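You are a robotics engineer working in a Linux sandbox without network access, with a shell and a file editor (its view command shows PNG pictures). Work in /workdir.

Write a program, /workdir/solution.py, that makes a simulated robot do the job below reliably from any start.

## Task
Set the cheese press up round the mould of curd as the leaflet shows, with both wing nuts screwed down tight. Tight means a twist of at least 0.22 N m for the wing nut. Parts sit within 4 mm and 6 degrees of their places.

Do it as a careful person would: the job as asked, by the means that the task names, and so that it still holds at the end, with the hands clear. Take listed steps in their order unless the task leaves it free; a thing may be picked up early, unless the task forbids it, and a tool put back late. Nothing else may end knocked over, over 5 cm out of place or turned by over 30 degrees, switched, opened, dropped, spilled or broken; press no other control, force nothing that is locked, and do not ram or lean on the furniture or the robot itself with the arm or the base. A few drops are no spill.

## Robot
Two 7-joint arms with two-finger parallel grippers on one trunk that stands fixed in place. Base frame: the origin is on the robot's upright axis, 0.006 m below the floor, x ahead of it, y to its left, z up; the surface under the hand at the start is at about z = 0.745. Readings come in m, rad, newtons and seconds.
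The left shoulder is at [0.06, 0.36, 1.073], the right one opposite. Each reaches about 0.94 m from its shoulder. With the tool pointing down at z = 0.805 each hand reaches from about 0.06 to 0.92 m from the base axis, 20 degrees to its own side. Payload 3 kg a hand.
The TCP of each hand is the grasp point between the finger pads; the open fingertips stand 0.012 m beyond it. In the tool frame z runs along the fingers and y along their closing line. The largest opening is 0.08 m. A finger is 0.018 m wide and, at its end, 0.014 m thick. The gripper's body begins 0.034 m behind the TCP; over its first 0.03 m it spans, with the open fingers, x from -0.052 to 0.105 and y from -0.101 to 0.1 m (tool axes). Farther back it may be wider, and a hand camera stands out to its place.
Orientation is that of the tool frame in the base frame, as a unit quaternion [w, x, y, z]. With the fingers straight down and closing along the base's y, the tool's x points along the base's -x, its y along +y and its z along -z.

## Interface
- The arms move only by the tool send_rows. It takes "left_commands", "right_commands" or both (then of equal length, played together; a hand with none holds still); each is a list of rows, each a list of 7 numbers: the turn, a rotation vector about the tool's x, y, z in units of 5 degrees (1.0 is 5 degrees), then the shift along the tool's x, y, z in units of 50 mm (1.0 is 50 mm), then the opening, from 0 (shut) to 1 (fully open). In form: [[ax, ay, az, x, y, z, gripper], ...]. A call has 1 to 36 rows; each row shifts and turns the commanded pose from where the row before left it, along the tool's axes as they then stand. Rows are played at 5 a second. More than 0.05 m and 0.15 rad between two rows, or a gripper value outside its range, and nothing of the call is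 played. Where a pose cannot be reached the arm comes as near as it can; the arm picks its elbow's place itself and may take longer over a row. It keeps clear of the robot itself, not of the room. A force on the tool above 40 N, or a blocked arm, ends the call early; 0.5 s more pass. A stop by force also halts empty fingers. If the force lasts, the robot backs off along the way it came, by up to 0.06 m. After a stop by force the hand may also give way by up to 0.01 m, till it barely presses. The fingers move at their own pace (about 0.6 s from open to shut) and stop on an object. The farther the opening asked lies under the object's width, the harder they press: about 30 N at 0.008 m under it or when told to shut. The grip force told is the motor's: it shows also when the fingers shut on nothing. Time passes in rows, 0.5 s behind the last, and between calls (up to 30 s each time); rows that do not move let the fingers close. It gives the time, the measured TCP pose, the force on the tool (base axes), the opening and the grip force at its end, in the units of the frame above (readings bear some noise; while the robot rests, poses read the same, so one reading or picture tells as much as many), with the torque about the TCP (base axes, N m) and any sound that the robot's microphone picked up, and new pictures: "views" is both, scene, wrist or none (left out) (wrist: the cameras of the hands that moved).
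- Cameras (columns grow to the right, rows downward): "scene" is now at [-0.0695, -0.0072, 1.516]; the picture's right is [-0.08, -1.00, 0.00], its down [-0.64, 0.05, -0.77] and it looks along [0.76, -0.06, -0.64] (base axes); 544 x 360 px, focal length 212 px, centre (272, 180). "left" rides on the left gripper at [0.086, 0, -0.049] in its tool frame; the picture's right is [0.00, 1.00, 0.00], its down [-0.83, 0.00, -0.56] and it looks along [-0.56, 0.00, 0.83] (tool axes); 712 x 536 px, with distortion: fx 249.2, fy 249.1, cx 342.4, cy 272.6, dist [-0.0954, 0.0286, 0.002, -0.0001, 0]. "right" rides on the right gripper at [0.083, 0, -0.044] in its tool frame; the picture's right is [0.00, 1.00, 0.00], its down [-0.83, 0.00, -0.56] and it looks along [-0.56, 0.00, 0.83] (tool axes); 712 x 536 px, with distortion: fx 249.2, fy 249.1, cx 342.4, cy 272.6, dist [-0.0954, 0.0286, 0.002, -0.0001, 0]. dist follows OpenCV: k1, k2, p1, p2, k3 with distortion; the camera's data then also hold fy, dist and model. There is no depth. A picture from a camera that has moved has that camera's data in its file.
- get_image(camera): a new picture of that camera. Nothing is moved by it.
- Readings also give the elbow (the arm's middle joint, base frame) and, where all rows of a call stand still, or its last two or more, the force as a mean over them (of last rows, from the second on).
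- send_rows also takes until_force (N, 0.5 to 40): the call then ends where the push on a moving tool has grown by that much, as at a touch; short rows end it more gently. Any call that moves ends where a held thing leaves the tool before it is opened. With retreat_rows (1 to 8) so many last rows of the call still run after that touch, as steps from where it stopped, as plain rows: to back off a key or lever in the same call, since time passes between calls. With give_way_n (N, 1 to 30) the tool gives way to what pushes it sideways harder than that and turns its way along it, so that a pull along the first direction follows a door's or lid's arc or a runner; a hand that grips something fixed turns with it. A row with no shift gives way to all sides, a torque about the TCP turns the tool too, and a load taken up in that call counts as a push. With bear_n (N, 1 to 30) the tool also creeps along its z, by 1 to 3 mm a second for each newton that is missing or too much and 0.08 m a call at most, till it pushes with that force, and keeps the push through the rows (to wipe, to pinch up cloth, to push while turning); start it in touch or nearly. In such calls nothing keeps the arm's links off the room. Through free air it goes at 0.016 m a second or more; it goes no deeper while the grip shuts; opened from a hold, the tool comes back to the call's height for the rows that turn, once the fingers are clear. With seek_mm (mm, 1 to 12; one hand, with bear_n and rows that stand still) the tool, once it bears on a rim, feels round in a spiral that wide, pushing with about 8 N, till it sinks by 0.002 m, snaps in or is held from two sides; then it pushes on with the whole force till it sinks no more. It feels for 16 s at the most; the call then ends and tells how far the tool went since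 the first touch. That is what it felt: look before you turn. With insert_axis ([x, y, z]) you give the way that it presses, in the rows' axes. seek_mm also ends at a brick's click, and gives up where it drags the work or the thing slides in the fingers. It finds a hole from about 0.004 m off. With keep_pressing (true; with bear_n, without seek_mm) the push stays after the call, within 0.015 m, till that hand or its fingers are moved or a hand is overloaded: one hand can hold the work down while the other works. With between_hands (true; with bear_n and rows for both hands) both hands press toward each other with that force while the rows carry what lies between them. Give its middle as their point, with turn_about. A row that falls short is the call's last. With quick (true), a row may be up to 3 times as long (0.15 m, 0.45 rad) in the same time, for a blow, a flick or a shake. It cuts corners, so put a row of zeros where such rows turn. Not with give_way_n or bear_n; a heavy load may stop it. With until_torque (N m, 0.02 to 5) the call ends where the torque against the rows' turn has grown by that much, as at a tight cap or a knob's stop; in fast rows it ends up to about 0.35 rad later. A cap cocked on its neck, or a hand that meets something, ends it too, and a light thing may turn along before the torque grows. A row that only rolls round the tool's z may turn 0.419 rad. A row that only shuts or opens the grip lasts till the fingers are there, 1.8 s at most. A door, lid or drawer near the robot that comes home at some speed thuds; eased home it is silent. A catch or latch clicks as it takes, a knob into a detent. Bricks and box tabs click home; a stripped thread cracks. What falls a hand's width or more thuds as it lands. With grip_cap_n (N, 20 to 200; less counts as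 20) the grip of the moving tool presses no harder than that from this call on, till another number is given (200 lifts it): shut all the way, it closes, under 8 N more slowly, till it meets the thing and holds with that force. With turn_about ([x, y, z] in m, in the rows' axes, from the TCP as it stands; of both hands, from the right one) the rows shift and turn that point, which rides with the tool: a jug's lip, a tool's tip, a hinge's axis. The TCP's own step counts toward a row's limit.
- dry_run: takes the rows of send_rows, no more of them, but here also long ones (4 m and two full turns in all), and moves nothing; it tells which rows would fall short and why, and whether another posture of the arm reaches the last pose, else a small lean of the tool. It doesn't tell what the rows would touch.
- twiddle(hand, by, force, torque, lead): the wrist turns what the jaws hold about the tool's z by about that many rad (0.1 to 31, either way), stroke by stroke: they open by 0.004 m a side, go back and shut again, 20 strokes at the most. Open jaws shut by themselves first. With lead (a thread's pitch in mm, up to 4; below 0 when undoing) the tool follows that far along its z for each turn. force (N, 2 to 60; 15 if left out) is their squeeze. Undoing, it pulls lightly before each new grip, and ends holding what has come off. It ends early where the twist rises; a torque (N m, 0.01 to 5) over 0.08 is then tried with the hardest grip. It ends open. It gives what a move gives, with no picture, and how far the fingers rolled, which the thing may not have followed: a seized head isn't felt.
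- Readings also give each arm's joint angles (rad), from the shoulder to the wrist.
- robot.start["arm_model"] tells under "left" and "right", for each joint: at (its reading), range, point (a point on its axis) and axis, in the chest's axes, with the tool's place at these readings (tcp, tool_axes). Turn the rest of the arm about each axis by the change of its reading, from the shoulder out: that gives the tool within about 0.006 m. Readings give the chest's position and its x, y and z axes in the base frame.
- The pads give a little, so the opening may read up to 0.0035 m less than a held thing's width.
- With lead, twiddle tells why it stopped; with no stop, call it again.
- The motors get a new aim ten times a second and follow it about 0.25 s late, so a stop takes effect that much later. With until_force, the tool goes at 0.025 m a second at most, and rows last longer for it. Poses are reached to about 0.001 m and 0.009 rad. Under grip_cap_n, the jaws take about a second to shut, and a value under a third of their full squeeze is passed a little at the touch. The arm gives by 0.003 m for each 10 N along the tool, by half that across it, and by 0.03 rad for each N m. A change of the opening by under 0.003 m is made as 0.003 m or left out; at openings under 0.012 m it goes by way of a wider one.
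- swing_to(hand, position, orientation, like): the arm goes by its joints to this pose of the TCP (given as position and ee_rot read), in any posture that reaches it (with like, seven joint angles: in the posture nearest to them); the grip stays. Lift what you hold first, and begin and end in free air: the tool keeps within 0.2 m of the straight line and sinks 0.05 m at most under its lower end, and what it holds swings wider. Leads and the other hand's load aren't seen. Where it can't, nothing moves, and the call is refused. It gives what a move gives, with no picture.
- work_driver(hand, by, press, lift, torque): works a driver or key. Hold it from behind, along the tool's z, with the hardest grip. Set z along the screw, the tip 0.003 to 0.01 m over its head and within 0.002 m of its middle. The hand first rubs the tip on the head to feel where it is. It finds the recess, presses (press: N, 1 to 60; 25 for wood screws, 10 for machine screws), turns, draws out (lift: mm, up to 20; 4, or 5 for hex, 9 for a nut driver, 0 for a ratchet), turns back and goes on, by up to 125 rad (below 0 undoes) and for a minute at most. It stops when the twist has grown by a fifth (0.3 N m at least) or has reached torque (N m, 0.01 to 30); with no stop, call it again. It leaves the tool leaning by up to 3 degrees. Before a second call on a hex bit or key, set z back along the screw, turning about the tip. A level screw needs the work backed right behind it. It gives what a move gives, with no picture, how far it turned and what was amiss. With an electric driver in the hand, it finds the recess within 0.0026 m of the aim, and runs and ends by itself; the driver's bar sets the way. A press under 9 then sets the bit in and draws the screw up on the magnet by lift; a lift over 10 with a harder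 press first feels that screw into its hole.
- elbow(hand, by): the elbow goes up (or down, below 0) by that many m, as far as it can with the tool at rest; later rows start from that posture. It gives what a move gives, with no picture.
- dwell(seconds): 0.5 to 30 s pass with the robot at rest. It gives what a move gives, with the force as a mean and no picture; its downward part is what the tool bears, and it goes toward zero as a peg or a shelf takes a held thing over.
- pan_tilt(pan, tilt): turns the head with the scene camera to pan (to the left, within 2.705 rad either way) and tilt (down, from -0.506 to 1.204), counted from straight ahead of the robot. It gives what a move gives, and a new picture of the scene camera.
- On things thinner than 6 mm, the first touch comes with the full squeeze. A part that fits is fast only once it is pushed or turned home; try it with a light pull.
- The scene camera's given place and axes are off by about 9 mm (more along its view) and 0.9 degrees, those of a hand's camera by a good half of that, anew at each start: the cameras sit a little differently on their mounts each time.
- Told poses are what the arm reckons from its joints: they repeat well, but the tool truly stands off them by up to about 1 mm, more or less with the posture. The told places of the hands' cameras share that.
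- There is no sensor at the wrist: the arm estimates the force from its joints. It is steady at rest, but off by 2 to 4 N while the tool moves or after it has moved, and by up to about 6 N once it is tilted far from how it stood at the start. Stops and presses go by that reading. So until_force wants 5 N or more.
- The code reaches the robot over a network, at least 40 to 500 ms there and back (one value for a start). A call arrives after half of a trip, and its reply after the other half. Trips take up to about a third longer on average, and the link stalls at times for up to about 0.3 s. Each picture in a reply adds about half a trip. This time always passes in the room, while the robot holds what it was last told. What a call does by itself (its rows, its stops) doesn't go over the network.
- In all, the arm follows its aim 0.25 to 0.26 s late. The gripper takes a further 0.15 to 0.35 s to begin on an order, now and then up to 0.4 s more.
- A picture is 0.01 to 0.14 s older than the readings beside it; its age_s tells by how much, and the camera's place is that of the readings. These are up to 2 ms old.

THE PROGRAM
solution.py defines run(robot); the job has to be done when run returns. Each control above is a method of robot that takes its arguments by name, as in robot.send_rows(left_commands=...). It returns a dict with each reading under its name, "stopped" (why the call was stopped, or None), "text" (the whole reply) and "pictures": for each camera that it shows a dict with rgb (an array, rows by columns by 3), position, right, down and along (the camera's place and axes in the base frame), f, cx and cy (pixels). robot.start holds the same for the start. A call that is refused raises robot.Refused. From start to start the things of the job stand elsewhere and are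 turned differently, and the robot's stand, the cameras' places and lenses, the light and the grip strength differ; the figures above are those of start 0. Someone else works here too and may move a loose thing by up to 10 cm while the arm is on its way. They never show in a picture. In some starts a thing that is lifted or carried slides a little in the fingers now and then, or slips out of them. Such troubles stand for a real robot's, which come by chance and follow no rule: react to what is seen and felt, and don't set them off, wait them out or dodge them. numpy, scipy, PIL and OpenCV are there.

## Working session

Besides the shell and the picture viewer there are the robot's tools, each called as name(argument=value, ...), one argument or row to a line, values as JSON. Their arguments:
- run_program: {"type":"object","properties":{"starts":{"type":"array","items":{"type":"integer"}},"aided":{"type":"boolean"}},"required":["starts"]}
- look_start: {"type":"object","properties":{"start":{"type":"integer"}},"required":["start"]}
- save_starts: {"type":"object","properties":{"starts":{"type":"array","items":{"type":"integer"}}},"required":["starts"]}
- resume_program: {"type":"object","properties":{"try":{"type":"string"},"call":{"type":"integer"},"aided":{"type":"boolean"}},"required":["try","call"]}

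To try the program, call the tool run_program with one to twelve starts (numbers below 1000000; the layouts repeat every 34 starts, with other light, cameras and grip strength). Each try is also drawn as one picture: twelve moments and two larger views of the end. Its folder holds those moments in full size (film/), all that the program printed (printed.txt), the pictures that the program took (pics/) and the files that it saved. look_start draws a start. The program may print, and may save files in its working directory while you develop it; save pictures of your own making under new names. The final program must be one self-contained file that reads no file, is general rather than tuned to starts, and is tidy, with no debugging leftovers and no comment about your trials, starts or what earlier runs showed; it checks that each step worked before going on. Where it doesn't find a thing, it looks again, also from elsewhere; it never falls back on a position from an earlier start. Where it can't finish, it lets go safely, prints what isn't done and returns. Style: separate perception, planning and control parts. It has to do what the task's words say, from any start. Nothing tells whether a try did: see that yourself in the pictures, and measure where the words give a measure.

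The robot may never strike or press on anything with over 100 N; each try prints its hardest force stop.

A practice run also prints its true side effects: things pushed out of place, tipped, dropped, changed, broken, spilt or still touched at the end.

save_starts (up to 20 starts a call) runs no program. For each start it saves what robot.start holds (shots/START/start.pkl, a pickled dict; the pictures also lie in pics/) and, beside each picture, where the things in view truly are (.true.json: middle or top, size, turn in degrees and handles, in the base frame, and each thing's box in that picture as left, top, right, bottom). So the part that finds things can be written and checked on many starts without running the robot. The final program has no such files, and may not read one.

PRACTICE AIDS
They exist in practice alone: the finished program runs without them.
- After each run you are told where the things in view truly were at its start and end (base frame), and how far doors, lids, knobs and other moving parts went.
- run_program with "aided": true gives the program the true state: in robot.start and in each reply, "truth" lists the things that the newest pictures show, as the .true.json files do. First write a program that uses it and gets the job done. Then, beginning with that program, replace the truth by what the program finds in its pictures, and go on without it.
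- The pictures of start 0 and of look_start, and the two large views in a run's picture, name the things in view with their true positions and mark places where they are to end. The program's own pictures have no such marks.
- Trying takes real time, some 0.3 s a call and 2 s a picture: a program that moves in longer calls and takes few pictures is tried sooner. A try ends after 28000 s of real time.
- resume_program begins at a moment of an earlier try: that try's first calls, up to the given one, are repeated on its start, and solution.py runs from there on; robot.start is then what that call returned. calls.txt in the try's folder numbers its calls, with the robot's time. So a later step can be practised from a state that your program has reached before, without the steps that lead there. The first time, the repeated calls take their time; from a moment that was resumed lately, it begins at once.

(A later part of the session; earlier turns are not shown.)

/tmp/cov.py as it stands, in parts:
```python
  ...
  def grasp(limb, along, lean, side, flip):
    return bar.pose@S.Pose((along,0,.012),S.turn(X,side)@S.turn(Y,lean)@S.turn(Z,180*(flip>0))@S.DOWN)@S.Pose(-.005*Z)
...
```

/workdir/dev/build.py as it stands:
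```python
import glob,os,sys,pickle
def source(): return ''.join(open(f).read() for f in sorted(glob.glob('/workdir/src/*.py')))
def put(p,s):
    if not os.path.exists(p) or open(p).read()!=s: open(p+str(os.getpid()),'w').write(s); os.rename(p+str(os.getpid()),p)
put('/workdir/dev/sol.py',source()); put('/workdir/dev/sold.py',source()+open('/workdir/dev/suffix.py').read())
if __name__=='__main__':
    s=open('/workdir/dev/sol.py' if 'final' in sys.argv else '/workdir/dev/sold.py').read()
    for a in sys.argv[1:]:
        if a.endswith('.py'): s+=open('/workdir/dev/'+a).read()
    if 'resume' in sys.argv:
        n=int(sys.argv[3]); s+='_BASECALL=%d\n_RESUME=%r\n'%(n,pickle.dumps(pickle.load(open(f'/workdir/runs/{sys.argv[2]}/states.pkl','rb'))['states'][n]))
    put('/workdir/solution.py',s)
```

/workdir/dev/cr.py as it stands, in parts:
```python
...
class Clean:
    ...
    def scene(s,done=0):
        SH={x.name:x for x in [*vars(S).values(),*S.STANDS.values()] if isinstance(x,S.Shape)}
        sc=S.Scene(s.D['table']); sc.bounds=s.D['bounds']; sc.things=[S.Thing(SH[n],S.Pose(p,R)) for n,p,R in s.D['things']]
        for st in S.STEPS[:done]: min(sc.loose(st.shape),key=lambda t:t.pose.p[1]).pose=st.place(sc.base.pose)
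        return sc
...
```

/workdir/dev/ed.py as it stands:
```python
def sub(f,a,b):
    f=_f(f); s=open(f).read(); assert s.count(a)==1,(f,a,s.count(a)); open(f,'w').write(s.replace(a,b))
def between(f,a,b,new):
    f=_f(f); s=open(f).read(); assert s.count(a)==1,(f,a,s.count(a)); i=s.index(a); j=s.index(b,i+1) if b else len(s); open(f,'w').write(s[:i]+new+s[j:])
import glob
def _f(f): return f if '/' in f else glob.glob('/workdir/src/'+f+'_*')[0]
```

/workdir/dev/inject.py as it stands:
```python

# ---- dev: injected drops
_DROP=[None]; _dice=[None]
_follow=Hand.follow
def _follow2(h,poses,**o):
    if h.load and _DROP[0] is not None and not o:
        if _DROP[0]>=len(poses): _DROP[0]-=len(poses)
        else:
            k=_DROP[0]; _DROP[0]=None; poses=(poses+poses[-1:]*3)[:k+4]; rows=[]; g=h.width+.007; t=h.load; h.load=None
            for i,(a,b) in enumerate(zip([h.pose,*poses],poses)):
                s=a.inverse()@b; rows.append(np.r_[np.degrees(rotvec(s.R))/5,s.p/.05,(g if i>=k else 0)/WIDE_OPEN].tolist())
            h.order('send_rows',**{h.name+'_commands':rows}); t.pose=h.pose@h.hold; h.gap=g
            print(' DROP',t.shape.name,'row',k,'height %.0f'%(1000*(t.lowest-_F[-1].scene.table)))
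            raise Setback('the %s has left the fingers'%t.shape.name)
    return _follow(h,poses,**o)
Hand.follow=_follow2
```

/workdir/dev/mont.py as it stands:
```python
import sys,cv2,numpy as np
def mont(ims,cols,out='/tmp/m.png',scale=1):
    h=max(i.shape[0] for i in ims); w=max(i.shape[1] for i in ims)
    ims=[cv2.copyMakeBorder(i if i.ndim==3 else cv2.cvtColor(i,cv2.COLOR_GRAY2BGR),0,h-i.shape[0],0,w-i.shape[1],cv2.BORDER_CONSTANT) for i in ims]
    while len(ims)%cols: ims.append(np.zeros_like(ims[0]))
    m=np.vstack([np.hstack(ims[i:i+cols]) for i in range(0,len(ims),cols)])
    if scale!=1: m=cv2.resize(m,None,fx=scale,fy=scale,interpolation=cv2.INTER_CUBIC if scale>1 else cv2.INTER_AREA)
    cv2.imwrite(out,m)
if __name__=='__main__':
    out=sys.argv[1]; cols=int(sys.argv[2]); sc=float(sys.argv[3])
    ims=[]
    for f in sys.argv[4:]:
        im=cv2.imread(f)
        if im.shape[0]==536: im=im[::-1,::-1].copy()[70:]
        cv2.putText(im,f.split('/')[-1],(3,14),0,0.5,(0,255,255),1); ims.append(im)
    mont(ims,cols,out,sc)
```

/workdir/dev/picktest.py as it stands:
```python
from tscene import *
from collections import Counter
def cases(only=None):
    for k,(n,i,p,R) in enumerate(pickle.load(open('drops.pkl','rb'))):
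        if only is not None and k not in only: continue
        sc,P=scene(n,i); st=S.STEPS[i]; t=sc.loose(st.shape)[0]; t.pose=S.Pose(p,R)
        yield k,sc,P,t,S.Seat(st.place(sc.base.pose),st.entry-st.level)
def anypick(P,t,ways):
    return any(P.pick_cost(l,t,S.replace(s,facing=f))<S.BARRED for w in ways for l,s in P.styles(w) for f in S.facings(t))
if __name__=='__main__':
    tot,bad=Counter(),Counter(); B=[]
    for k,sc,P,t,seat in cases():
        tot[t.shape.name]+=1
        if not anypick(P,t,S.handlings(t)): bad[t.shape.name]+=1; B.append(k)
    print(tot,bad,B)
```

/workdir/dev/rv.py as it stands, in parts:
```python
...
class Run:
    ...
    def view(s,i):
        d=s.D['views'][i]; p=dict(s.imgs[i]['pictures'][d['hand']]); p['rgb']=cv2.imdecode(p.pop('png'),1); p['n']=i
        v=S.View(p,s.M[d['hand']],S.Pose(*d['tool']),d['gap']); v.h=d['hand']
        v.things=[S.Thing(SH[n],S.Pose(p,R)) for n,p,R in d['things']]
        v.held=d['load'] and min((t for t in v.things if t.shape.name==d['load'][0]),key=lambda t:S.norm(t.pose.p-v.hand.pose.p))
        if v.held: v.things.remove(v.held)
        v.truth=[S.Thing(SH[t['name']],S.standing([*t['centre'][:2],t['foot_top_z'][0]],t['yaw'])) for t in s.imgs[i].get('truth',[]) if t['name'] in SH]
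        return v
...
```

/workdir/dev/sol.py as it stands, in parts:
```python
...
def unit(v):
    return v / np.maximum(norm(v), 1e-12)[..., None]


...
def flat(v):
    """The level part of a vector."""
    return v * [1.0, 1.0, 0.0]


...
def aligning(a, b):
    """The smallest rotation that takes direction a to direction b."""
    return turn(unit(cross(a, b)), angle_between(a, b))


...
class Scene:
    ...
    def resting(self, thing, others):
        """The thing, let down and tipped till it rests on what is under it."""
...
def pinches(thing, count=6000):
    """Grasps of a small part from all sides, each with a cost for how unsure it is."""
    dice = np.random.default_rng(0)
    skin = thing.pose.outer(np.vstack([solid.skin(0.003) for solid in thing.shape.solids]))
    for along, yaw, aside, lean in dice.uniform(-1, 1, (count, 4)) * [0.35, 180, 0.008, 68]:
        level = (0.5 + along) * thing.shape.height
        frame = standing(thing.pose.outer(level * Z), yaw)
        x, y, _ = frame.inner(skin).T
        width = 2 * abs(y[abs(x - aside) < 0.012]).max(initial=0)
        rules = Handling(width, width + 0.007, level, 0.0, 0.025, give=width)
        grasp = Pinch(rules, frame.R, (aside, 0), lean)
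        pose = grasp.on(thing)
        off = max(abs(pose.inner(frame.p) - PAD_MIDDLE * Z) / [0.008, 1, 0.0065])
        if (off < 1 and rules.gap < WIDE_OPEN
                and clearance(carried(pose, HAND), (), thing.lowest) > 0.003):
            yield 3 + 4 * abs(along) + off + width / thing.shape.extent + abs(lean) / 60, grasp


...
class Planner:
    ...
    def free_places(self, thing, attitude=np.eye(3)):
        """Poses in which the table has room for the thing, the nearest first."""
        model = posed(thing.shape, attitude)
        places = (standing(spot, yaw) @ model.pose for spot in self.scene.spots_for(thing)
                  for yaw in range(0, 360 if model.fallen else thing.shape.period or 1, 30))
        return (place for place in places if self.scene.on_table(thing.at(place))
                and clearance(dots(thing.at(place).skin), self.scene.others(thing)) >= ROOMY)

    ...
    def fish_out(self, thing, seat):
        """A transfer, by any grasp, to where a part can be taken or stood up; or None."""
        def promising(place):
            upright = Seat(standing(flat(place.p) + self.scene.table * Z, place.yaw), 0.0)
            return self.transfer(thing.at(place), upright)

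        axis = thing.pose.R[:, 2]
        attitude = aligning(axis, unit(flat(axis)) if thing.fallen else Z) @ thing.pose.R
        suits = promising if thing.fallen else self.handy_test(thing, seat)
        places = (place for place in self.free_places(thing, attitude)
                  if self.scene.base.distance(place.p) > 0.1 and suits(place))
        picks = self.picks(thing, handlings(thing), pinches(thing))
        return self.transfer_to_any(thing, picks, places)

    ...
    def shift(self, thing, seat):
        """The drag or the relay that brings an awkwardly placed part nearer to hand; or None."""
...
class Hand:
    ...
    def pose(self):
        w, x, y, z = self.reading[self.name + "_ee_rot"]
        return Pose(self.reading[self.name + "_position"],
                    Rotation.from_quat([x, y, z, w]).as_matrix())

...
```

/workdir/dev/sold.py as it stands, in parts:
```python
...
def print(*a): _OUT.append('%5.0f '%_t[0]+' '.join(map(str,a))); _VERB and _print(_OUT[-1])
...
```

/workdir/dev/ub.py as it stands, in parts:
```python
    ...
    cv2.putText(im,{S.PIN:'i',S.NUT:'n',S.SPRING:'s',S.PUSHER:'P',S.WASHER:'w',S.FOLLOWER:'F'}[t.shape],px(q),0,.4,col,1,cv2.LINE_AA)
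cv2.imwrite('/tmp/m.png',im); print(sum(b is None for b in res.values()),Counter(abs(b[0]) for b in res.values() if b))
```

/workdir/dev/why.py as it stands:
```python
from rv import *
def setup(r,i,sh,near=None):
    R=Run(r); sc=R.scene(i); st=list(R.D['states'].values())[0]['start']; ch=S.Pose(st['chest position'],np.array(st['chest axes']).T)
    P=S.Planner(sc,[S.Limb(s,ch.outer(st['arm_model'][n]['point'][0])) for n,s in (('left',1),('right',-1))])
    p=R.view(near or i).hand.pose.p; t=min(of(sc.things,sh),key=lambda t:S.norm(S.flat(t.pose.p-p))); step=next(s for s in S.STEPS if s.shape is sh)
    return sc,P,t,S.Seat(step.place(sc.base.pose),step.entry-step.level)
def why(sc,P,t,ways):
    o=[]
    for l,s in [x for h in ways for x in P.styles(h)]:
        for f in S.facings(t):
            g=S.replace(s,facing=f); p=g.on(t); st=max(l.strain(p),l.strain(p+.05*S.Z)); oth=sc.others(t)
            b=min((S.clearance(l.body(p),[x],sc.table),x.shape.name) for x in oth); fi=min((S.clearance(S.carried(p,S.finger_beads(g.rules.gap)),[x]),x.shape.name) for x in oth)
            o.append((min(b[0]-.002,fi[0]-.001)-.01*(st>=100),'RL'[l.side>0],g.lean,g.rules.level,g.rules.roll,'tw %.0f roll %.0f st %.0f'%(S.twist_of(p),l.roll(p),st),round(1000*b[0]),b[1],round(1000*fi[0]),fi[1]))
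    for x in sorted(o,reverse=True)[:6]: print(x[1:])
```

```bash
cd /workdir/dev && pkill -f fulltest.py; python - <<'E'
from ed import *
sub('e','''        axis = thing.pose.R[:, 2]
        attitude = aligning(axis, unit(flat(axis)) if thing.fallen else Z) @ thing.pose.R
''','')
sub('e','self.free_places(thing, attitude)\n','self.free_places(thing, self.scene.resting(thing, []).pose.R)\n')
sub('e','''    dice = np.random.default_rng(0)
    skin = thing''','''    dice, floor = np.random.default_rng(0), min(thing.pose.p[2] - thing.lowest, 0)
    skin = thing''')
sub('e','level, 0.0, 0.025, give=width)','level, floor, 0.025, give=width)')
E
python lint.py long; python build.py; (timeout 570 python fulltest.py l 5 17 41 53 103 113 269 2 6 10 15 39 49 51 > /tmp/a.txt 2>&1 & timeout 570 python fulltest.py l 54 62 67 69 79 86 90 91 92 93 99 100 108 > /tmp/b.txt 2>&1; wait); cat /tmp/a.txt /tmp/b.txt | cut -c1-150;  python - <<'E'
from why import *
sc,P,t,seat=setup('031_start384',52,S.PUSHER)
d=P.shift(t,seat); print(d.cost,d.grasp.lean,d.grasp.rules,d.seat.pose.p)
E
```

```text
2 block [-86 -14  52]: [Lp lean31 w70 c8.8 way 33 ->90 10+0s] [L lean66 w40 c2.1 way 13 ->0 1+1s] [L lean-15 w40 c3.2 way 13 ->0 0+3s] OK
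5 washer [-130   -2    2]: NONE 3s FAIL
6 nut [ 89 -33  38]: [Lp lean-28 w36 c11.7 way 33 ->90 39+4s] [L lean72 w39 c6.8 way 11 ->0 1+0s] [L lean0 w17 c0.8 way 13 ->0 0+0s] OK
10 pin [124  97   6]: [Rp lean40 w39 c9.8 way 13 ->86 23+0s] [R lean66 w16 c3.2 way 13 ->0 3+0s] [R lean0 w16 c0.0 way 13 ->0 0+1s] OK
15 spring [113 -30  38]: [Rp lean-29 w63 c13.3 way 13 ->90 54+1s] [R lean-48 w20 c7.9 way 11 ->0 1+0s] [R lean0 w20 c2.1 way 13 ->0 0+1s] OK
17 washer [174 -84   1]: [Rp lean-2 w23 c6.7 way 13 ->0 6+0s] [R lean0 w24 c0.1 way 13 ->0 0+1s] OK
39 spring [143 -52  10]: [Rp lean-9 w39 c6.5 way 13 ->90 17+1s] [R lean72 w20 c4.5 way 13 ->0 2+1s] [R lean-15 w20 c2.8 way 13 ->0 0+1s] OK
41 washer [74 29 30]: NONE 3s FAIL
49 block [-104   63   48]: [Lp lean39 w67 c6.5 way 11 ->90 8+0s] [L lean72 w40 c3.9 way 13 ->0 1+1s] [L lean0 w40 c0.4 way 13 ->0 0+4s] OK
51 spring [197  92  10]: [Rp lean-17 w45 c6.9 way 13 ->90 18+1s] [R lean66 w20 c3.9 way 13 ->0 5+0s] [R lean-15 w20 c2.7 way 13 ->0 0+0s] OK
53 washer [-107   30   30]: NONE 4s FAIL
103 nut [166  17  14]: NONE 167s FAIL
113 washer [131  45   2]: NONE 3s FAIL
269 washer [ 80 -29  30]: NONE 4s FAIL
54 nut [130  75   9]: [Rp lean34 w28 c10.0 way 11 ->90 30+0s] [R lean66 w39 c5.7 way 13 ->0 2+1s] [R lean0 w17 c1.4 way 13 ->0 0+1s] OK
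62 block [-152   23   19]: [Lp lean-9 w71 c5.9 way 11 ->90 8+0s] [L lean66 w40 c2.3 way 13 ->0 2+0s] [L lean0 w40 c0.4 way 13 ->0 0+4s] OK
67 nut [163 -55   9]: [Rp lean-16 w35 c7.5 way 13 ->90 22+0s] [R lean66 w39 c5.0 way 13 ->0 2+0s] [R lean-10 w17 c0.8 way 13 ->0 0+0s] OK
69 pin [163  25   9]: [Rp lean38 w9 c8.9 way 13 ->86 8+0s] [R lean-48 w16 c2.9 way 13 ->0 2+0s] [R lean-15 w16 c0.8 way 13 ->0 0+1s] OK
79 nut [ 70 -90   9]: [Lp lean-8 w36 c6.6 way 13 ->90 17+0s] [L lean66 w39 c4.4 way 11 ->0 1+0s] [L lean0 w17 c0.2 way 13 ->0 0+1s] OK
86 block [-79 -53  48]: [Lp lean-22 w64 c6.2 way 13 ->90 10+0s] [L lean60 w40 c4.0 way 11 ->0 3+0s] [L lean0 w40 c0.4 way 13 ->0 0+1s] OK
90 nut [133   4  16]: [Rp lean53 w29 c10.8 way 13 ->90 32+0s] [R lean-48 w39 c4.9 way 13 ->0 0+0s] [R lean0 w17 c0.7 way 13 ->0 0+1s] OK
91 nut [91 70 38]: [Rp lean39 w28 c7.8 way 11 ->90 30+0s] [R lean-48 w39 c4.4 way 13 ->0 1+0s] [R lean0 w17 c0.6 way 13 ->0 0+0s] OK
92 pin [23 70 35]: [Rp lean46 w36 c10.3 way 11 ->86 16+0s] [R lean-42 w16 c3.9 way 13 ->0 2+0s] [R lean-15 w16 c0.8 way 13 ->0 0+1s] OK
93 pin [141  34   6]: [Rp lean35 w62 c9.8 way 13 ->86 14+1s] [R lean66 w16 c1.8 way 13 ->0 3+0s] [R lean-15 w16 c0.9 way 13 ->0 0+1s] OK
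99 spring [55 66 38]: [Rp lean39 w42 c9.1 way 13 ->90 105+1s] [R lean66 w20 c5.1 way 13 ->0 3+0s] [R lean-15 w20 c2.7 way 13 ->0 0+0s] OK
100 spring [123 -24  36]: [Rp lean38 w58 c12.0 way 13 ->90 37+1s] [R lean66 w20 c4.4 way 33 ->0 3+0s] [R lean-15 w20 c2.7 way 13 ->0 1+1s] OK
108 block [-103   36   48]: [Lp lean43 w64 c8.5 way 11 ->90 8+0s] [L lean60 w40 c2.5 way 13 ->0 2+1s] [L lean0 w40 c0.4 way 13 ->0 0+3s] OK
6.611602775171118 38.5691310582157 Handling(width=np.float64(0.06509680342907759), gap=np.float64(0.0720968034290776), level=np.float64(0.031242565698595157), floor=0, lift=0.025, spots=((0.0, 0.0),), leans=(0, 15, 30, 45), drop=0.0005, slack=0.003, cants=(0,), tips=(0,), roll=0, give=np.float64(0.06509680342907759)) [0.85 0.29 0.77]
```

```bash
cd /workdir/dev && python - <<'E'
from ed import *
sub('e','self.free_places(thing, self.scene.resting(thing, []).pose.R)\n','self.free_places(thing, thing.pose.R)\n')
E
python lint.py long; python build.py; timeout 300 python fulltest.py l 103 ; cat plantest.py | head -30; python build.py inject.py droptest2.py
```

```text
103 nut [166  17  14]: NONE 172s FAIL
from tscene import *
for n in map(int,sys.argv[1:]):
    o=[]
    for up in (4,7):
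        sc,P=scene(n%100,up); st=S.STEPS[up]; t=sc.all(st.shape)[0]; seat=S.Seat(st.place(sc.base.pose),st.entry-st.level); tr=P.transfer(t,seat); msg=''
        while (tr is None or tr.cost>4.5) and len(msg)<200:
            t0=time.time(); d=P.shift(t,seat); p0=t.pose
            if not d: msg+='[NODRAG]';break
            if isinstance(d,S.Drag):
                room=min(S.clearance(d.limb.body(p@d.press),sc.others(d.bar),sc.table) for p in d.track); d.bar.pose=d.track[-1]
                msg+='[%s a%d room%d lean%d'%('RL'[d.limb.side>0],100*d.press.p[0],1000*room,180-d.press.tilt)
            else:
                msg+='[relay %s room%d lean%d'%('RL'[d.limb.side>0],1000*S.clearance(d.limb.body(d.grasp.on(t)),sc.others(t),sc.table),d.grasp.lean); t.pose=d.seat.pose
            msg+=' %d,%d,%d %.0fs]'%(*(100*(t.pose.p-p0.p)[:2]).round(),round(t.pose.yaw-p0.yaw),time.time()-t0);tr=P.transfer(t,seat)
        o.append(msg+('%s%d c%.1f'%('RL'[tr.limb.side>0],tr.grasp.lean,tr.cost) if tr else 'NONE'))
    print(n,' || '.join(o),flush=True)
```

run_program(
  starts=[442,446,450,455,460,466],
  aided=true,
)

```text
start 442: the program ran to its end; ended at 1724 s after 851 calls; force stops 0; side effects: none; picture: runs/032_start442/film.png
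truly, at the start (base frame, m): cheese press base middle [0.721, -0.097, 0.868], turned -105.0 degrees; whey tray middle [0.658, 0.146, 0.758], turned -108.0 degrees; cheese mould middle [0.833, 0.143, 0.786], turned -64.0 degrees; follower disc middle [0.778, 0.309, 0.761], turned -109.0 degrees; pusher block middle [0.666, 0.287, 0.775], turned -117.0 degrees; pressure bar middle [0.851, -0.09, 0.754], turned -95.0 degrees; gauge pin middle [0.745, -0.446, 0.794], turned -95.0 degrees; press spring middle [0.756, -0.306, 0.773], turned -95.0 degrees; press spring middle [0.751, -0.376, 0.773], turned -95.0 degrees; top bar middle [0.848, -0.396, 0.753], turned -95.0 degrees; steel washer middle [0.687, -0.3, 0.765], turned -95.0 degrees; steel washer middle [0.681, -0.37, 0.765], turned -95.0 degrees; wing nut middle [0.622, -0.295, 0.764], turned -95.0 degrees; wing nut middle [0.616, -0.365, 0.764], turned -95.0 degrees; fittings board middle [0.686, -0.366, 0.762], turned -95.0 degrees
truly, at the end (base frame, m):

start 446: the program ran to its end; ended at 831 s after 405 calls; force stops 0; side effects: none; picture: runs/032_start446/film.png
truly, at the start (base frame, m): cheese press base middle [0.672, 0.032, 0.866], turned -87.0 degrees; whey tray middle [0.645, 0.25, 0.756], turned -85.0 degrees; cheese mould middle [0.798, 0.256, 0.784], turned -108.0 degrees; follower disc middle [0.827, 0.38, 0.759], turned -86.0 degrees; pusher block middle [0.713, 0.387, 0.773], turned -86.0 degrees; pressure bar middle [0.833, 0.072, 0.752], turned -97.0 degrees; gauge pin middle [0.743, -0.359, 0.792], turned -97.0 degrees; press spring middle [0.759, -0.22, 0.771], turned -97.0 degrees; press spring middle [0.751, -0.29, 0.771], turned -97.0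 degrees; top bar middle [0.861, -0.189, 0.751], turned -72.0 degrees; steel washer middle [0.69, -0.212, 0.763], turned -97.0 degrees; steel washer middle [0.682, -0.282, 0.763], turned -97.0 degrees; wing nut middle [0.625, -0.204, 0.762], turned -97.0 degrees; wing nut middle [0.617, -0.274, 0.762], turned -97.0 degrees; fittings board middle [0.687, -0.277, 0.76], turned -97.0 degrees
truly, at the end (base frame, m): cheese press base middle [0.672, 0.032, 0.866], turned -87.0 degrees; whey tray middle [0.673, 0.032, 0.786], turned -112.0 degrees; cheese mould middle [0.672, 0.033, 0.818], turned -61.0 degrees; follower disc middle [0.672, 0.033, 0.844], turned -97.0 degrees; pusher block middle [0.672, 0.034, 0.868], turned -166.0 degrees; pressure bar middle [0.672, 0.032, 0.909], turned -87.0 degrees; gauge pin middle [0.743, -0.359, 0.792], turned -97.0 degrees; press spring middle [0.863, -0.055, 0.753], turned 97.0 degrees; press spring middle [0.666, 0.119, 0.945], turned -8.0 degrees; top bar middle [0.861, -0.189, 0.751], turned -72.0 degrees; steel washer middle [0.69, -0.212, 0.763], turned -97.0 degrees; steel washer middle [0.682, -0.282, 0.763], turned -97.0 degrees; wing nut middle [0.625, -0.204, 0.762], turned -97.0 degrees; wing nut middle [0.617, -0.274, 0.762], turned -97.0 degrees; leaflet middle [1.056, -0.059, 0.876], turned -94.0 degrees; fittings board middle [0.687, -0.277, 0.76], turned -97.0 degrees

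start 450: the program ran to its end; ended at 3410 s after 1434 calls; force stops 0; side effects: none; picture: runs/032_start450/film.png
truly, at the start (base frame, m): cheese press base middle [0.7, -0.066, 0.856], turned -102.0 degrees; whey tray middle [0.68, 0.176, 0.745], turned -97.0 degrees; cheese mould middle [0.824, 0.149, 0.773], turned -88.0 degrees; follower disc middle [0.824, 0.358, 0.749], turned -129.0 degrees; pusher block middle [0.62, 0.297, 0.763], turned -98.0 degrees; pressure bar middle [0.84, -0.044, 0.742], turned -92.0 degrees; gauge pin middle [0.733, -0.415, 0.782], turned -97.0 degrees; press spring middle [0.749, -0.276, 0.761], turned -97.0 degrees; press spring middle [0.741, -0.345, 0.761], turned -97.0 degrees; top bar middle [0.914, -0.329, 0.741], turned -83.0 degrees; steel washer middle [0.68, -0.268, 0.752], turned -97.0 degrees; steel washer middle [0.672, -0.337, 0.752], turned -97.0 degrees; wing nut middle [0.615, -0.26, 0.752], turned -97.0 degrees; wing nut middle [0.607, -0.33, 0.752], turned -97.0 degrees; fittings board middle [0.677, -0.333, 0.75], turned -97.0 degrees
truly, at the end (base frame, m): cheese press base middle [0.7, -0.066, 0.856], turned -102.0 degrees; whey tray middle [0.699, -0.065, 0.776], turned -122.0 degrees; cheese mould middle [0.698, -0.065, 0.808], turned -84.0 degrees; follower disc middle [0.698, -0.064, 0.833], turned -156.0 degrees; pusher block middle [0.698, -0.064, 0.857], turned 74.0 degrees; pressure bar middle [0.699, -0.066, 0.896], turned -102.0 degrees; gauge pin middle [0.683, -0.225, 0.74], turned -148.0 degrees; press spring middle [0.682, -0.153, 0.925], turned -169.0 degrees; press spring middle [0.718, 0.02, 0.925], turned -57.0 degrees; top bar middle [0.7, -0.066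, 0.953], turned -102.0 degrees; steel washer middle [0.718, 0.021, 0.963], turned -73.0 degrees; steel washer middle [0.682, -0.22, 0.734], turned -96.0 degrees; wing nut middle [0.717, 0.021, 0.982], turned -101.0 degrees; wing nut middle [0.699, 0.134, 0.744], turned 122.0 degrees; fittings board middle [0.677, -0.333, 0.75], turned -97.0 degrees

start 455: the program ran to its end; ended at 1845 s after 924 calls; force stops 0; side effects: none; picture: runs/032_start455/film.png
truly, at the start (base frame, m): cheese press base middle [0.686, -0.006, 0.867], turned -73.0 degrees; whey tray middle [0.641, 0.228, 0.756], turned -65.0 degrees; cheese mould middle [0.8, 0.22, 0.784], turned -95.0 degrees; follower disc middle [0.814, 0.369, 0.76], turned -120.0 degrees; pusher block middle [0.692, 0.425, 0.774], turned -94.0 degrees; pressure bar middle [0.862, 0.03, 0.753], turned -100.0 degrees; gauge pin middle [0.756, -0.375, 0.793], turned -85.0 degrees; press spring middle [0.744, -0.236, 0.772], turned -85.0 degrees; press spring middle [0.75, -0.305, 0.772], turned -85.0 degrees; top bar middle [0.844, -0.251, 0.752], turned -85.0 degrees; steel washer middle [0.675, -0.242, 0.763], turned -85.0 degrees; steel washer middle [0.681, -0.312, 0.763], turned -85.0 degrees; wing nut middle [0.61, -0.247, 0.763], turned -85.0 degrees; wing nut middle [0.616, -0.317, 0.763], turned -85.0 degrees; fittings board middle [0.685, -0.306, 0.761], turned -85.0 degrees
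truly, at the end (base frame, m): cheese press base middle [0.687, -0.006, 0.867], turned -73.0 degrees; whey tray middle [0.687, -0.005, 0.787], turned -78.0 degrees; cheese mould middle [0.686, -0.006, 0.819], turned -48.0 degrees; follower disc middle [0.686, -0.006, 0.845], turned -178.0 degrees; pusher block middle [0.686, -0.006, 0.869], turned -168.0 degrees; pressure bar middle [0.686, -0.006, 0.908], turned -73.0 degrees; gauge pin middle [0.686, -0.005, 0.958], turned -107.0 degrees; press spring middle [0.713, -0.088, 0.937], turned -132.0 degrees; press spring middle [0.66, 0.078, 0.936], turned -68.0 degrees; top bar middle [0.686, -0.006, 0.965], turned -73.0 degrees; steel washer middle [0.661, 0.078, 0.974], turned -57.0 degrees; steel washer middle [0.652, -0.19, 0.745], turned 124.0 degrees; wing nut middle [0.661, 0.078, 0.993], turned -73.0 degrees; wing nut middle [0.772, 0.25, 0.751], turned 124.0 degrees; fittings board middle [0.685, -0.306, 0.761], turned -85.0 degrees

start 460: the program ran to its end; ended at 2739 s after 1225 calls; force stops 2, the hardest at 40 N; side effects: none; picture: runs/032_start460/film.png
truly, at the start (base frame, m): cheese press base middle [0.712, -0.038, 0.858], turned -105.0 degrees; whey tray middle [0.673, 0.181, 0.747], turned -92.0 degrees; cheese mould middle [0.805, 0.183, 0.775], turned -89.0 degrees; follower disc middle [0.822, 0.327, 0.751], turned -89.0 degrees; pusher block middle [0.713, 0.289, 0.765], turned -114.0 degrees; pressure bar middle [0.882, -0.083, 0.744], turned -97.0 degrees; gauge pin middle [0.789, -0.417, 0.784], turned -84.0 degrees; press spring middle [0.775, -0.277, 0.763], turned -84.0 degrees; press spring middle [0.782, -0.347, 0.763], turned -84.0 degrees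; top bar middle [0.905, -0.321, 0.743], turned -104.0 degrees; steel washer middle [0.705, -0.284, 0.754], turned -84.0 degrees; steel washer middle [0.712, -0.354, 0.754], turned -84.0 degrees; wing nut middle [0.64, -0.291, 0.754], turned -84.0 degrees; wing nut middle [0.647, -0.361, 0.754], turned -84.0 degrees; fittings board middle [0.717, -0.349, 0.752], turned -84.0 degrees
truly, at the end (base frame, m): cheese press base middle [0.712, -0.039, 0.858], turned -105.0 degrees; whey tray middle [0.712, -0.039, 0.778], turned -121.0 degrees; cheese mould middle [0.712, -0.038, 0.81], turned -120.0 degrees; follower disc middle [0.712, -0.038, 0.836], turned -134.0 degrees; pusher block middle [0.711, -0.038, 0.86], turned -69.0 degrees; pressure bar middle [0.711, -0.038, 0.899], turned 75.0 degrees; gauge pin middle [0.726, -0.251, 0.747], turned -10.0 degrees; press spring middle [0.689, -0.123, 0.928], turned -62.0 degrees; press spring middle [0.734, 0.047, 0.928], turned 14.0 degrees; top bar middle [0.712, -0.038, 0.956], turned -105.0 degrees; steel washer middle [0.735, 0.047, 0.965], turned -60.0 degrees; steel washer middle [0.711, -0.229, 0.736], turned -52.0 degrees; wing nut middle [0.734, 0.046, 0.984], turned -104.0 degrees; wing nut middle [0.689, -0.124, 0.984], turned -105.0 degrees; fittings board middle [0.716, -0.349, 0.752], turned -84.0 degrees

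start 466: the program ran to its end; ended at 2398 s after 1141 calls; force stops 0; side effects: none; picture: runs/032_start466/film.png
truly, at the start (base frame, m): cheese press base middle [0.682, -0.074, 0.855], turned -93.0 degrees; whey tray middle [0.709, 0.193, 0.744], turned -92.0 degrees; cheese mould middle [0.864, 0.189, 0.772], turned -100.0 degrees; follower disc middle [0.832, 0.341, 0.748], turned -90.0 degrees; pusher block middle [0.605, 0.203, 0.762], turned -83.0 degrees; pressure bar middle [0.843, -0.026, 0.741], turned -86.0 degrees; gauge pin middle [0.739, -0.424, 0.781], turned -78.0 degrees; press spring middle [0.709, -0.288, 0.76], turned -78.0 degrees; press spring middle [0.724, -0.356, 0.76], turned -78.0 degrees; top bar middle [0.821, -0.291, 0.74], turned -89.0 degrees; steel washer middle [0.641, -0.302, 0.751], turned -78.0 degrees; steel washer middle [0.656, -0.371, 0.751], turned -78.0 degrees; wing nut middle [0.577, -0.316, 0.751], turned -78.0 degrees; wing nut middle [0.592, -0.385, 0.751], turned -78.0 degrees; fittings board middle [0.659, -0.365, 0.749], turned -78.0 degrees
truly, at the end (base frame, m): cheese press base middle [0.681, -0.074, 0.855], turned -93.0 degrees; whey tray middle [0.681, -0.073, 0.775], turned 159.0 degrees; cheese mould middle [0.68, -0.072, 0.807], turned -88.0 degrees; follower disc middle [0.68, -0.072, 0.833], turned -108.0 degrees; pusher block middle [0.68, -0.071, 0.857], turned -86.0 degrees; pressure bar middle [0.682, -0.073, 0.896], turned -93.0 degrees; gauge pin middle [0.7, -0.143, 0.769], turned 110.0 degrees; press spring middle [0.686, 0.016, 0.925], turned -63.0 degrees; press spring middle [0.678, -0.16, 0.925], turned 81.0 degrees; top bar middle [0.682, -0.073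, 0.953], turned -93.0 degrees; steel washer middle [0.686, 0.014, 0.962], turned -35.0 degrees; steel washer middle [0.677, -0.162, 0.962], turned 162.0 degrees; wing nut middle [0.686, 0.014, 0.982], turned -92.0 degrees; wing nut middle [0.677, -0.161, 0.982], turned 88.0 degrees; fittings board middle [0.66, -0.365, 0.749], turned -78.0 degrees
```

```bash
cd /workdir/dev; ./dsum 032_start442 032_start446 032_start450 032_start455 032_start460 032_start466 | grep -v "^[a-z]* [-0-9.]*@[0-9]*: T OK$" | cut -c1-420; for r in 442 446 450 455 460 466; do grep -h "^ *[0-9]* real" ../runs/032_start$r/log.txt; done
```

```text
## 032_start442

whey tray@74: T OK
cheese mould@117: T OK
follower disc@158: T OK
pusher block@206: T OK
pressure bar@248: slide slide T OK
press spring@387: T OK
press spring@430: T D248 {left} +92/90 +92/90
press spring@526: T92>92 T90>0 T OK
top bar@666: slide T OK
steel washer@732: T D282 {left} + +
steel washer@819: T {left} + +
steel washer@906: T15>0 OK
steel washer@954: {steel washer is out of reach} + +
steel washer@1021: !! FAILED steel washer the steel washer is out of reach
wing nut@1039: T D206 {left} + +
wing nut@1134: T OK
wing nut@1195: T D180 {left} + +
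wing nut@1292: T OK
gauge pin@1361: T D263 {left} + +
gauge pin@1454: T88>88 T86>0 {notthere} + +
gauge pin@1602: T87>87 T86>0 T OK
## 032_start446

whey tray@76: T OK
cheese mould@120: T OK
follower disc@160: T OK
pusher block@202: T D149 {left} +90/90 +89/90
pusher block@297: T89>0 T OK
pressure bar@390: slide {pressure bar doesn't keep its place} + +
pressure bar@490: slide T OK
press spring@567: T OK
press spring@615: T D281 {left} +89/90 +85/90
press spring@716: {press spring is out of reach} +87/90 +86/90
press spring@805: !! FAILED press spring the press spring is out of reach
## 032_start450

whey tray@73: T OK
cheese mould@114: T OK
follower disc@154: T OK
pusher block@193: T D150 {left} +90/90 +90/90
pusher block@287: T90>90 T90>0 T OK
pressure bar@415: slide {did not meet the pressure bar} + +
pressure bar@515: slide T OK
press spring@618: T OK
press spring@661: T OK
top bar@700: slide T OK
steel washer@760: T D255 {left} - - + -
steel washer@852: T OK
steel washer@894: T1>0 {notthere} - - + -
steel washer@965: T1>0 {notthere} + - - + -
steel washer@1055: T1>0 {notthere} + - - + -
steel washer@1142: T1>0 {notthere} - - -
steel washer@1226: T1>0 {notthere} + - - -
steel washer@1311: T1>0 {notthere} - - -
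steel washer@1402: T1>0 !! FAILEDnotthere
wing nut@1421: T D278 {left} -0/180 -0/180 +127/180
wing nut@1562: T OK
wing nut@1630: {wing nut is out of reach} + -127/180 +0/180
wing nut@1740: T {wing nut doesn't keep its place} +0/180 -0/180 + +0/180
wing nut@1920: T {notthere} + +0/180 -0/180 + +0/180
wing nut@2075: T {wing nut doesn't keep its place} + +0/180 -0/180 +0/180
wing nut@2255: T {notthere} + -0/180 -0/180 +0/180
wing nut@2423: T {notthere} -0/180 -0/180 +0/180
wing nut@2580: T D279 !! FAILED wing nut the wing nut has left the fingers
gauge pin@2634: T D228 {left} +90/88 + +89/88
gauge pin@2734: T89>89 {met something above the gauge pin} +89/88 +88/88
gauge pin@2864: T88>88 {met something above the gauge pin} + +90/88 + +88/88
gauge pin@2991: T88>88 {met something above the gauge pin} + +87/88 +89/88
gauge pin@3108: T89>89 {met something above the gauge pin} +89/88 +88/88
gauge pin@3234: T88>88 {met something above the gauge pin} +88/88 +88/88
gauge pin@3360: T88>88 !! FAILED gauge pin met something above the gauge pin
## 032_start455

whey tray@73: T OK
cheese mould@113: T OK
follower disc@152: T OK
pusher block@191: T OK
pressure bar@234: slide T OK
press spring@315: T OK
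press spring@359: T D255 {left} + +
press spring@455: T OK
top bar@519: T OK
steel washer@559: T D240 {left} - - -
steel washer@646: T OK
steel washer@689: T {notthere} - - -
steel washer@757: T {notthere} - - -
steel washer@838: T {notthere} - - -
steel washer@922: T {notthere} - - -
steel washer@1010: T {notthere} - - -
steel washer@1090: T {notthere} - - -
steel washer@1175: T !! FAILEDnotthere
wing nut@1194: T D271 {left} + +
wing nut@1294: T OK
wing nut@1356: T {wing nut has turned in the fingers} + +119/119 +117/119
wing nut@1499: {wing nut is out of reach} +117/119 +119/119
wing nut@1606: !! FAILED wing nut the wing nut is out of reach
gauge pin@1641: T D262 {left} +88/87 +88/87
gauge pin@1734: T88>0 T OK
## 032_start460

whey tray@73: T {notthere} + +
whey tray@171: T OK
cheese mould@239: T OK
follower disc@278: T OK
pusher block@316: T D75 {left} +89/90 +90/90
pusher block@403: T90>0 T OK
pressure bar@486: T T OK
press spring@602: T OK
press spring@644: T D281 {left} +0/5 +0/5
press spring@750: T OK
top bar@814: slide T OK
steel washer@894: T D255 {left} - - -
steel washer@984: T OK
steel washer@1024: T {notthere} - - -
steel washer@1099: T {notthere} - - -
steel washer@1183: T {notthere} - - -
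steel washer@1312: T {notthere} - - -
steel washer@1435: T {notthere} - - -
steel washer@1562: T {notthere} - - -
steel washer@1689: T !! FAILEDnotthere
wing nut@1710: T D280 {left} + +
wing nut@1815: T {left} + +
wing nut@1943: T OK
wing nut@2008: T D279 {left} + +
wing nut@2096: T OK
gauge pin@2152: T D178 {left} + +89/97 +94/97
gauge pin@2234: T94>94 {met something above the gauge pin} +89/97 +97/97
gauge pin@2347: T97>97 {met something above the gauge pin} {left arm was stopped in row 1 (right hand): the force on the tool passed its limit at 40 N (the readings are from after the stop); the commanded pose is now the measured one} +95/97 +97/97
gauge pin@2459: T97>97 {met something above the gauge pin} +93/97 +94/97
gauge pin@2576: T94>94 {met something above the gauge pin} +90/97 +92/97
gauge pin@2689: T92>92 !! FAILED gauge pin met something above the gauge pin
## 032_start466

whey tray@73: T OK
cheese mould@118: T OK
follower disc@156: T OK
pusher block@198: T OK
pressure bar@234: slide T OK
press spring@317: T D281 {left} +89/90 +87/90
press spring@405: T OK
press spring@455: T87>87 T90>90 T90>0 T D264 {left} + +
press spring@695: T {met something above the press spring} + +
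press spring@809: T {met something above the press spring} + +
press spring@918: T {met something above the press spring} + +
press spring@1029: T T OK
top bar@1133: T OK
steel washer@1170: T D237 {left} +24/27 +26/27
steel washer@1247: T OK
steel washer@1289: T26>26 {did not get the steel washer} +23/24 +23/24
steel washer@1388: T23>23 {met something above the steel washer} + +25/22 + +22/22
steel washer@1485: T22>22 {did not get the steel washer} +23/22 + +22/22
steel washer@1584: T22>22 T D264 {left} + +16/0 +16/0
steel washer@1689: {steel washer is out of reach} + +
steel washer@1769: T OK
wing nut@1818: T D275 {left} + +
wing nut@1924: T OK
wing nut@1992: T T D279 {left} + +
wing nut@2114: T OK
gauge pin@2181: T D208 {left} + +86/87 +86/87
gauge pin@2274: {gauge pin is out of reach} +87/87 +87/87
gauge pin@2361: !! FAILED gauge pin the gauge pin is out of reach
 1724 real 2877 s, cpu 612 s
  831 real 1392 s, cpu 265 s
 3410 real 6874 s, cpu 3057 s
 1845 real 3589 s, cpu 1016 s
 2739 real 5223 s, cpu 1943 s
 2398 real 4046 s, cpu 1002 s
```

```bash
cd /workdir/dev; ./lg 032_start455 1356 1500 | cut -c1-150; echo; ./lg 032_start450 2730 2900 | cut -c1-170; echo;  ./lg 032_start460 2230 2400 | cut -c1-170
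```

```text
 1356   measure wing nut [243] (0.3 -0.4 0.0) 0.3° ev 1.17  T (0.1 -0.3 1.3) yaw 0.1
 1356 RECOVERED
 1356 == install wing nut 0.088 call 731
 1356  take L (np.float64(-0.0072113962577314995), 0) 0.01015579821390054 0>0 lean -19.119844228501 cost 7.8 twist 20
 1380   measure wing nut [244] (-1.4 0.7 0.0) 1.4° ev 1.11  T (-1.9 0.4 0.3) yaw 1.9
 1382   measure wing nut [245] (-0.6 -1.1 0.0) -2.2° ev 1.10  T (-2.5 -0.8 0.3) yaw -0.3
 1387   homed (0.0 -0.5 -0.2) [ 0.09 -0.52  0.18]
 1388   shut 0.024 28.6
 1388   hold [246] (-0.3 0.0 -0.0) 0.0° ag 0.72>0.72  T~ (0.7 -4.3 -1.3) yaw -102.0/8
 1399   hold [247] = ag 0.14>0.14  T~ (-6.1 -2.8 0.8) yaw 157.0 tilt 1/67
 1399 Looking again: the wing nut has turned in the fingers
 1457   relocate press base [248, 257] True (1.3 0.3 0.0) -0°  T (0.4 0.1 0.3) 
 1457   relocate wing nut [248, 257] True (3.3 6.0 12.6) -62° tilt 119  T~ (1.5 2.0 3.2) yaw 124.0 tilt 119/119
 1499   relocate wing nut [248, 260] True (-0.2 -0.3 -0.1) 0° tilt 117  T~ (1.5 2.0 3.2) yaw 124.0 tilt 117/119
 1499 == install wing nut 0.088 call 787
 1499 Looking again: the wing nut is out of reach

 2734   relocate press base [393, 405] True (1.1 -0.3 0.0) -0°  T (0.3 0.3 -0.2) yaw 0.3 tilt 0
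 2734   relocate gauge pin [393, 405] True (0.0 -0.3 -4.5) -0° tilt 89  T~ (-0.3 1.8 0.2) yaw -156.0 tilt 89/88
 2734 == install gauge pin 0 call 1200
 2734  take R (np.float64(-0.007229767891975071), 0) 0.04620817122553906 0 tilt 89>89 lean -8.444920918895148 cost 7.3 twist 56
 2767   measure gauge pin [406] (0.5 0.0 0.0) -0.6° ev 1.61  T~ (0.2 2.2 0.2) yaw -156.0 tilt 89/88
 2770   measure gauge pin [407] (-0.5 -0.1 0.0) -0.2° ev 1.74  T~ (-0.2 2.3 0.2) yaw -156.0 tilt 89/88
 2774   touch (0.5 -0.1 8.2) [-1.1, 0.0, 1.4]
 2774   homed (0.5 -0.1 8.2) [-0.65 -0.06 -0.16]
 2774 Looking again: the fingers met something above the gauge pin
 2818   relocate gauge pin [408, 417] True (-0.4 -0.0 -0.7) 1° tilt 89  T~ (-0.5 1.6 -0.2) yaw -155.0 tilt 89/88
 2864   relocate gauge pin [408, 420] True (0.0 -0.5 -0.7) -0° tilt 88  T~ (-0.5 1.2 0.3) yaw -155.0 tilt 88/88
 2864 == install gauge pin 0 call 1244
 2864  take R (np.float64(-0.007229767891975071), 0) 0.04620817122553906 0 tilt 88>88 lean -8.444920918895148 cost 8.3 twist 56
 2897   measure gauge pin [421] (1.1 1.6 0.0) 0.7° ev 1.67  T~ (0.6 2.3 0.3) yaw -155.0 tilt 88/88
 2900   measure gauge pin [422] (-0.3 0.2 0.0) -0.1° ev 1.68  T~ (0.3 2.6 0.3) yaw -155.0 tilt 88/88

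 2234   relocate gauge pin [325, 337] True (-1.0 -0.9 8.9) 0° tilt 94  T~ (2.9 -0.0 -3.8) yaw -11.0 tilt 94/97
 2234 == install gauge pin 0 call 1035
 2234  take R (0.0, 0.0) 0.03 0 tilt 94>94 lean 110 cost 3.8 twist -106
 2271   measure gauge pin [338] (0.0 -0.3 0.0) 0.5° ev 1.50  T~ (2.5 -0.2 -3.8) yaw -11.0 tilt 94/97
 2273   measure gauge pin [339] (1.8 0.2 0.0) 1.3° ev 1.46  T~ (3.5 0.2 -3.8) yaw -11.0 tilt 94/97
 2278    # send_rows ['stops so far: 1, the hardest at 40 N', 'stopped in row 2 (right hand): the force on the tool passed its limit at 40 N (the readings are from after 
 2278   touch (0.1 -0.8 5.8) [-0.9, -2.4, -0.8]
 2278   homed (0.1 -0.8 5.8) [-0.2   0.1  -0.01]
 2278 Looking again: the fingers met something above the gauge pin
 2278    # send_rows ['stops so far: 1, the hardest at 40 N']
 2285    # send_rows ['stops so far: 1, the hardest at 40 N']
 2289    # send_rows ['stops so far: 1, the hardest at 40 N']
 2291    # send_rows ['stops so far: 1, the hardest at 40 N']
 2294    # send_rows ['stops so far: 1, the hardest at 40 N']
 2299    # send_rows ['stops so far: 1, the hardest at 40 N']
 2302    # send_rows ['stops so far: 1, the hardest at 40 N']
 2304    # send_rows ['stops so far: 1, the hardest at 40 N']
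 2308    # send_rows ['stops so far: 1, the hardest at 40 N']
 2310    # send_rows ['stops so far: 1, the hardest at 40 N']
 2312    # send_rows ['stops so far: 1, the hardest at 40 N']
 2314    # send_rows ['stops so far: 1, the hardest at 40 N']
 2318    # send_rows ['stops so far: 1, the hardest at 40 N']
 2321    # send_rows ['stops so far: 1, the hardest at 40 N']
 2323    # send_rows ['stops so far: 1, the hardest at 40 N']
 2323   relocate gauge pin [340, 349] True (2.4 -0.7 -9.3) 1° tilt 89  T~ (4.8 -0.0 -5.7) yaw -11.0 tilt 89/97
 2339    # send_rows ['stops so far: 1, the hardest at 40 N']
 2342    # send_rows ['stops so far: 1, the hardest at 40 N']
 2344    # send_rows ['stops so far: 1, the hardest at 40 N']
 2345    # send_rows ['stops so far: 1, the hardest at 40 N']
 2347    # send_rows ['stops so far: 1, the hardest at 40 N']
 2347   relocate gauge pin [340, 352] True (-0.8 -0.2 12.3) 0° tilt 97  T~ (3.7 -0.4 -2.3) yaw -11.0 tilt 97/97
 2347 == install gauge pin 0 call 1076
 2347  take R (0.0, 0.0) 0.03 0 tilt 97>97 lean 110 cost 4.9 twist -105
 2379    # send_rows ['stops so far: 1, the hardest at 40 N']
 2383    # send_rows ['stops so far: 1, the hardest at 40 N']
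 2383   measure gauge pin [353] (-1.0 0.0 0.0) -0.3° ev 1.43  T~ (2.9 -0.4 -2.3) yaw -11.0 tilt 97/97
 2384    # send_rows ['stops so far: 1, the hardest at 40 N']
 2384   measure gauge pin [354] (-0.9 1.1 0.0) -0.5° ev 1.61  T~ (2.3 0.6 -2.3) yaw -11.0 tilt 97/97
 2387    # send_rows ['stops so far: 1, the hardest at 40 N']
 2388    # send_rows ['stops so far: 1, the hardest at 40 N']
 2389    # send_rows ['stops so far: 1, the hardest at 40 N']
 2389   touch (-0.0 -0.7 5.9) [0.0, -0.1, 1.1]
 2389   homed (-0.0 -0.7 5.9) [ 0.22 -0.07  0.08]
 2389 Looking again: the fingers met something above the gauge pin
 2390    # send_rows ['stops so far: 2, the hardest at 40 N', 'stopped in row 1 (right hand): the force on the tool passed its limit at 40 N (the readings are from after 
 2390 Looking again: the left arm was stopped in row 1 (right hand): the force on the tool passed its limit at 40 N (the readings are from after the stop); the commanded 
 2391    # send_rows ['stops so far: 2, the hardest at 40 N']
 2396    # send_rows ['stops so far: 2, the hardest at 40 N']
```

```bash
cd /workdir/dev; sed -i "s/^sed 's\/TRUEERR/sed '\/# send_rows ..stops so far[^,]*,[^,]*\$\/d;s\/TRUEERR/" lg; cat lg; cat > zoom.py <<'E'
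"zoom.py run:i[,i] ... : crops round the fingers"
from rv import *
ims=[]
for a in sys.argv[1:]:
    r,I=a.split(':'); R=Run(r)
    for i in I.split(','):
        v=R.view(int(i)); im=v.picture['rgb'][130:480,130:560,::-1].copy(); cv2.putText(im,r[-3:]+':'+i,(4,16),0,.55,(0,255,255),1,cv2.LINE_AA); ims.append(im)
ims+=[ims[0]*0]*(-len(ims)%3); cv2.imwrite('/tmp/m.png',np.vstack([np.hstack(ims[k:k+3]) for k in range(0,len(ims),3)]))
E
python zoom.py 032_start455:244,246,247 032_start450:406,407 032_start460:338,339 032_start442:131; ./lg 032_start442 819 1021 | cut -c1-150
```

```text
#!/bin/bash
d=$(ls -d /workdir/runs/*$1 | tail -1); shift
sed '/# send_rows ..stops so far[^,]*,[^,]*$/d;s/TRUEERR/T/;s/yaw -\?0.0 tilt 0//;s/ tilt 0//;s/(0.0 0.0 0.0) -\?0.0°/=/' $d/log.txt | awk -v a=${1:-0} -v b=${2:-99999} '$1>=a && $1<=b || $1!~/^[0-9]+$/' | cut -c1-${W:-190}
  819   relocate steel washer [109, 121] True (-0.1 0.2 0.0) 0° 
  819 == install steel washer -0.088 call 427
  819  take R (0.0, 0.0) 0.003 0>0 lean 0 cost 0.7 twist 45
  836   measure steel washer [122] (0.4 0.5 0.0) -0.0° ev 1.11 
  837   measure steel washer [123] (-0.7 -0.5 0.0) 0.0° ev 1.03 
  842   homed (0.8 -0.1 -0.5) [-0.19  0.17  0.03]
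  843   shut 0.0216 25.3
  843   hold [124] (-0.5 -0.0 -0.0) 0.0° ag 0.78>0.78 
  845    # send_rows ['stopped in row 5 (right hand): the held thing left the tool; the commanded pose is now the measured one']
  845 Looking again: the steel washer has left the fingers
  889   relocate steel washer [125, 134] True (-0.3 -3.5 -26.2) 1° tilt 23 
  906   relocate steel washer [125, 137] True (-0.9 2.6 3.0) -13° tilt 15 
  906 == install steel washer -0.088 call 474
  906  take R (0.0, 0.0) 0.003 0 tilt 15>0 lean 15 cost 1.5 twist -43
  921   measure steel washer [138] (-0.3 -0.6 0.0) 5.8° ev 1.15 
  922   measure steel washer [139] (-0.4 0.9 0.0) 1.8° ev 0.78 
  927   homed (0.5 0.1 -0.4) [-0.22 -0.01  0.14]
  928   shut 0.0216 24.8
  928   hold [140] (-0.6 -0.0 -0.0) 0.0° ag 0.63>0.64 
  944   hold [141] (0.0 0.0 -0.0) -0.0° ag 0.54>0.54 
  946   hold [142] (0.0 -0.0 -0.0) -0.0° ag 0.49>0.49 
  946   measure press base [141, 142] (-0.1 -0.1 0.0) -0.0° ev 1.16 
  949   homed (0.5 0.1 1.0) [-0.34  0.05  0.1 ]
  951   hold [143] (-0.3 -0.0 0.5) -10.6° ag 0.52>0.67 
  951   entered True (0.1 0.7 -9.6) lean 10.4
  952   lowered True (0.0 0.9 6.3)
  954   measure steel washer [144] (0.2 -0.4 0.0) -0.0° ev 1.01 
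  954 RECOVERED
  954 == install steel washer 0.088 call 500
  954 Looking again: the steel washer is out of reach
  998   relocate steel washer [145, 154] True (-0.1 -0.2 0.0) -0° 
 1021   relocate steel washer [145, 157] True (0.2 0.2 0.0) 0° 
 1021 == install steel washer 0.088 call 535
 1021 FAILED steel washer the steel washer is out of reach
```

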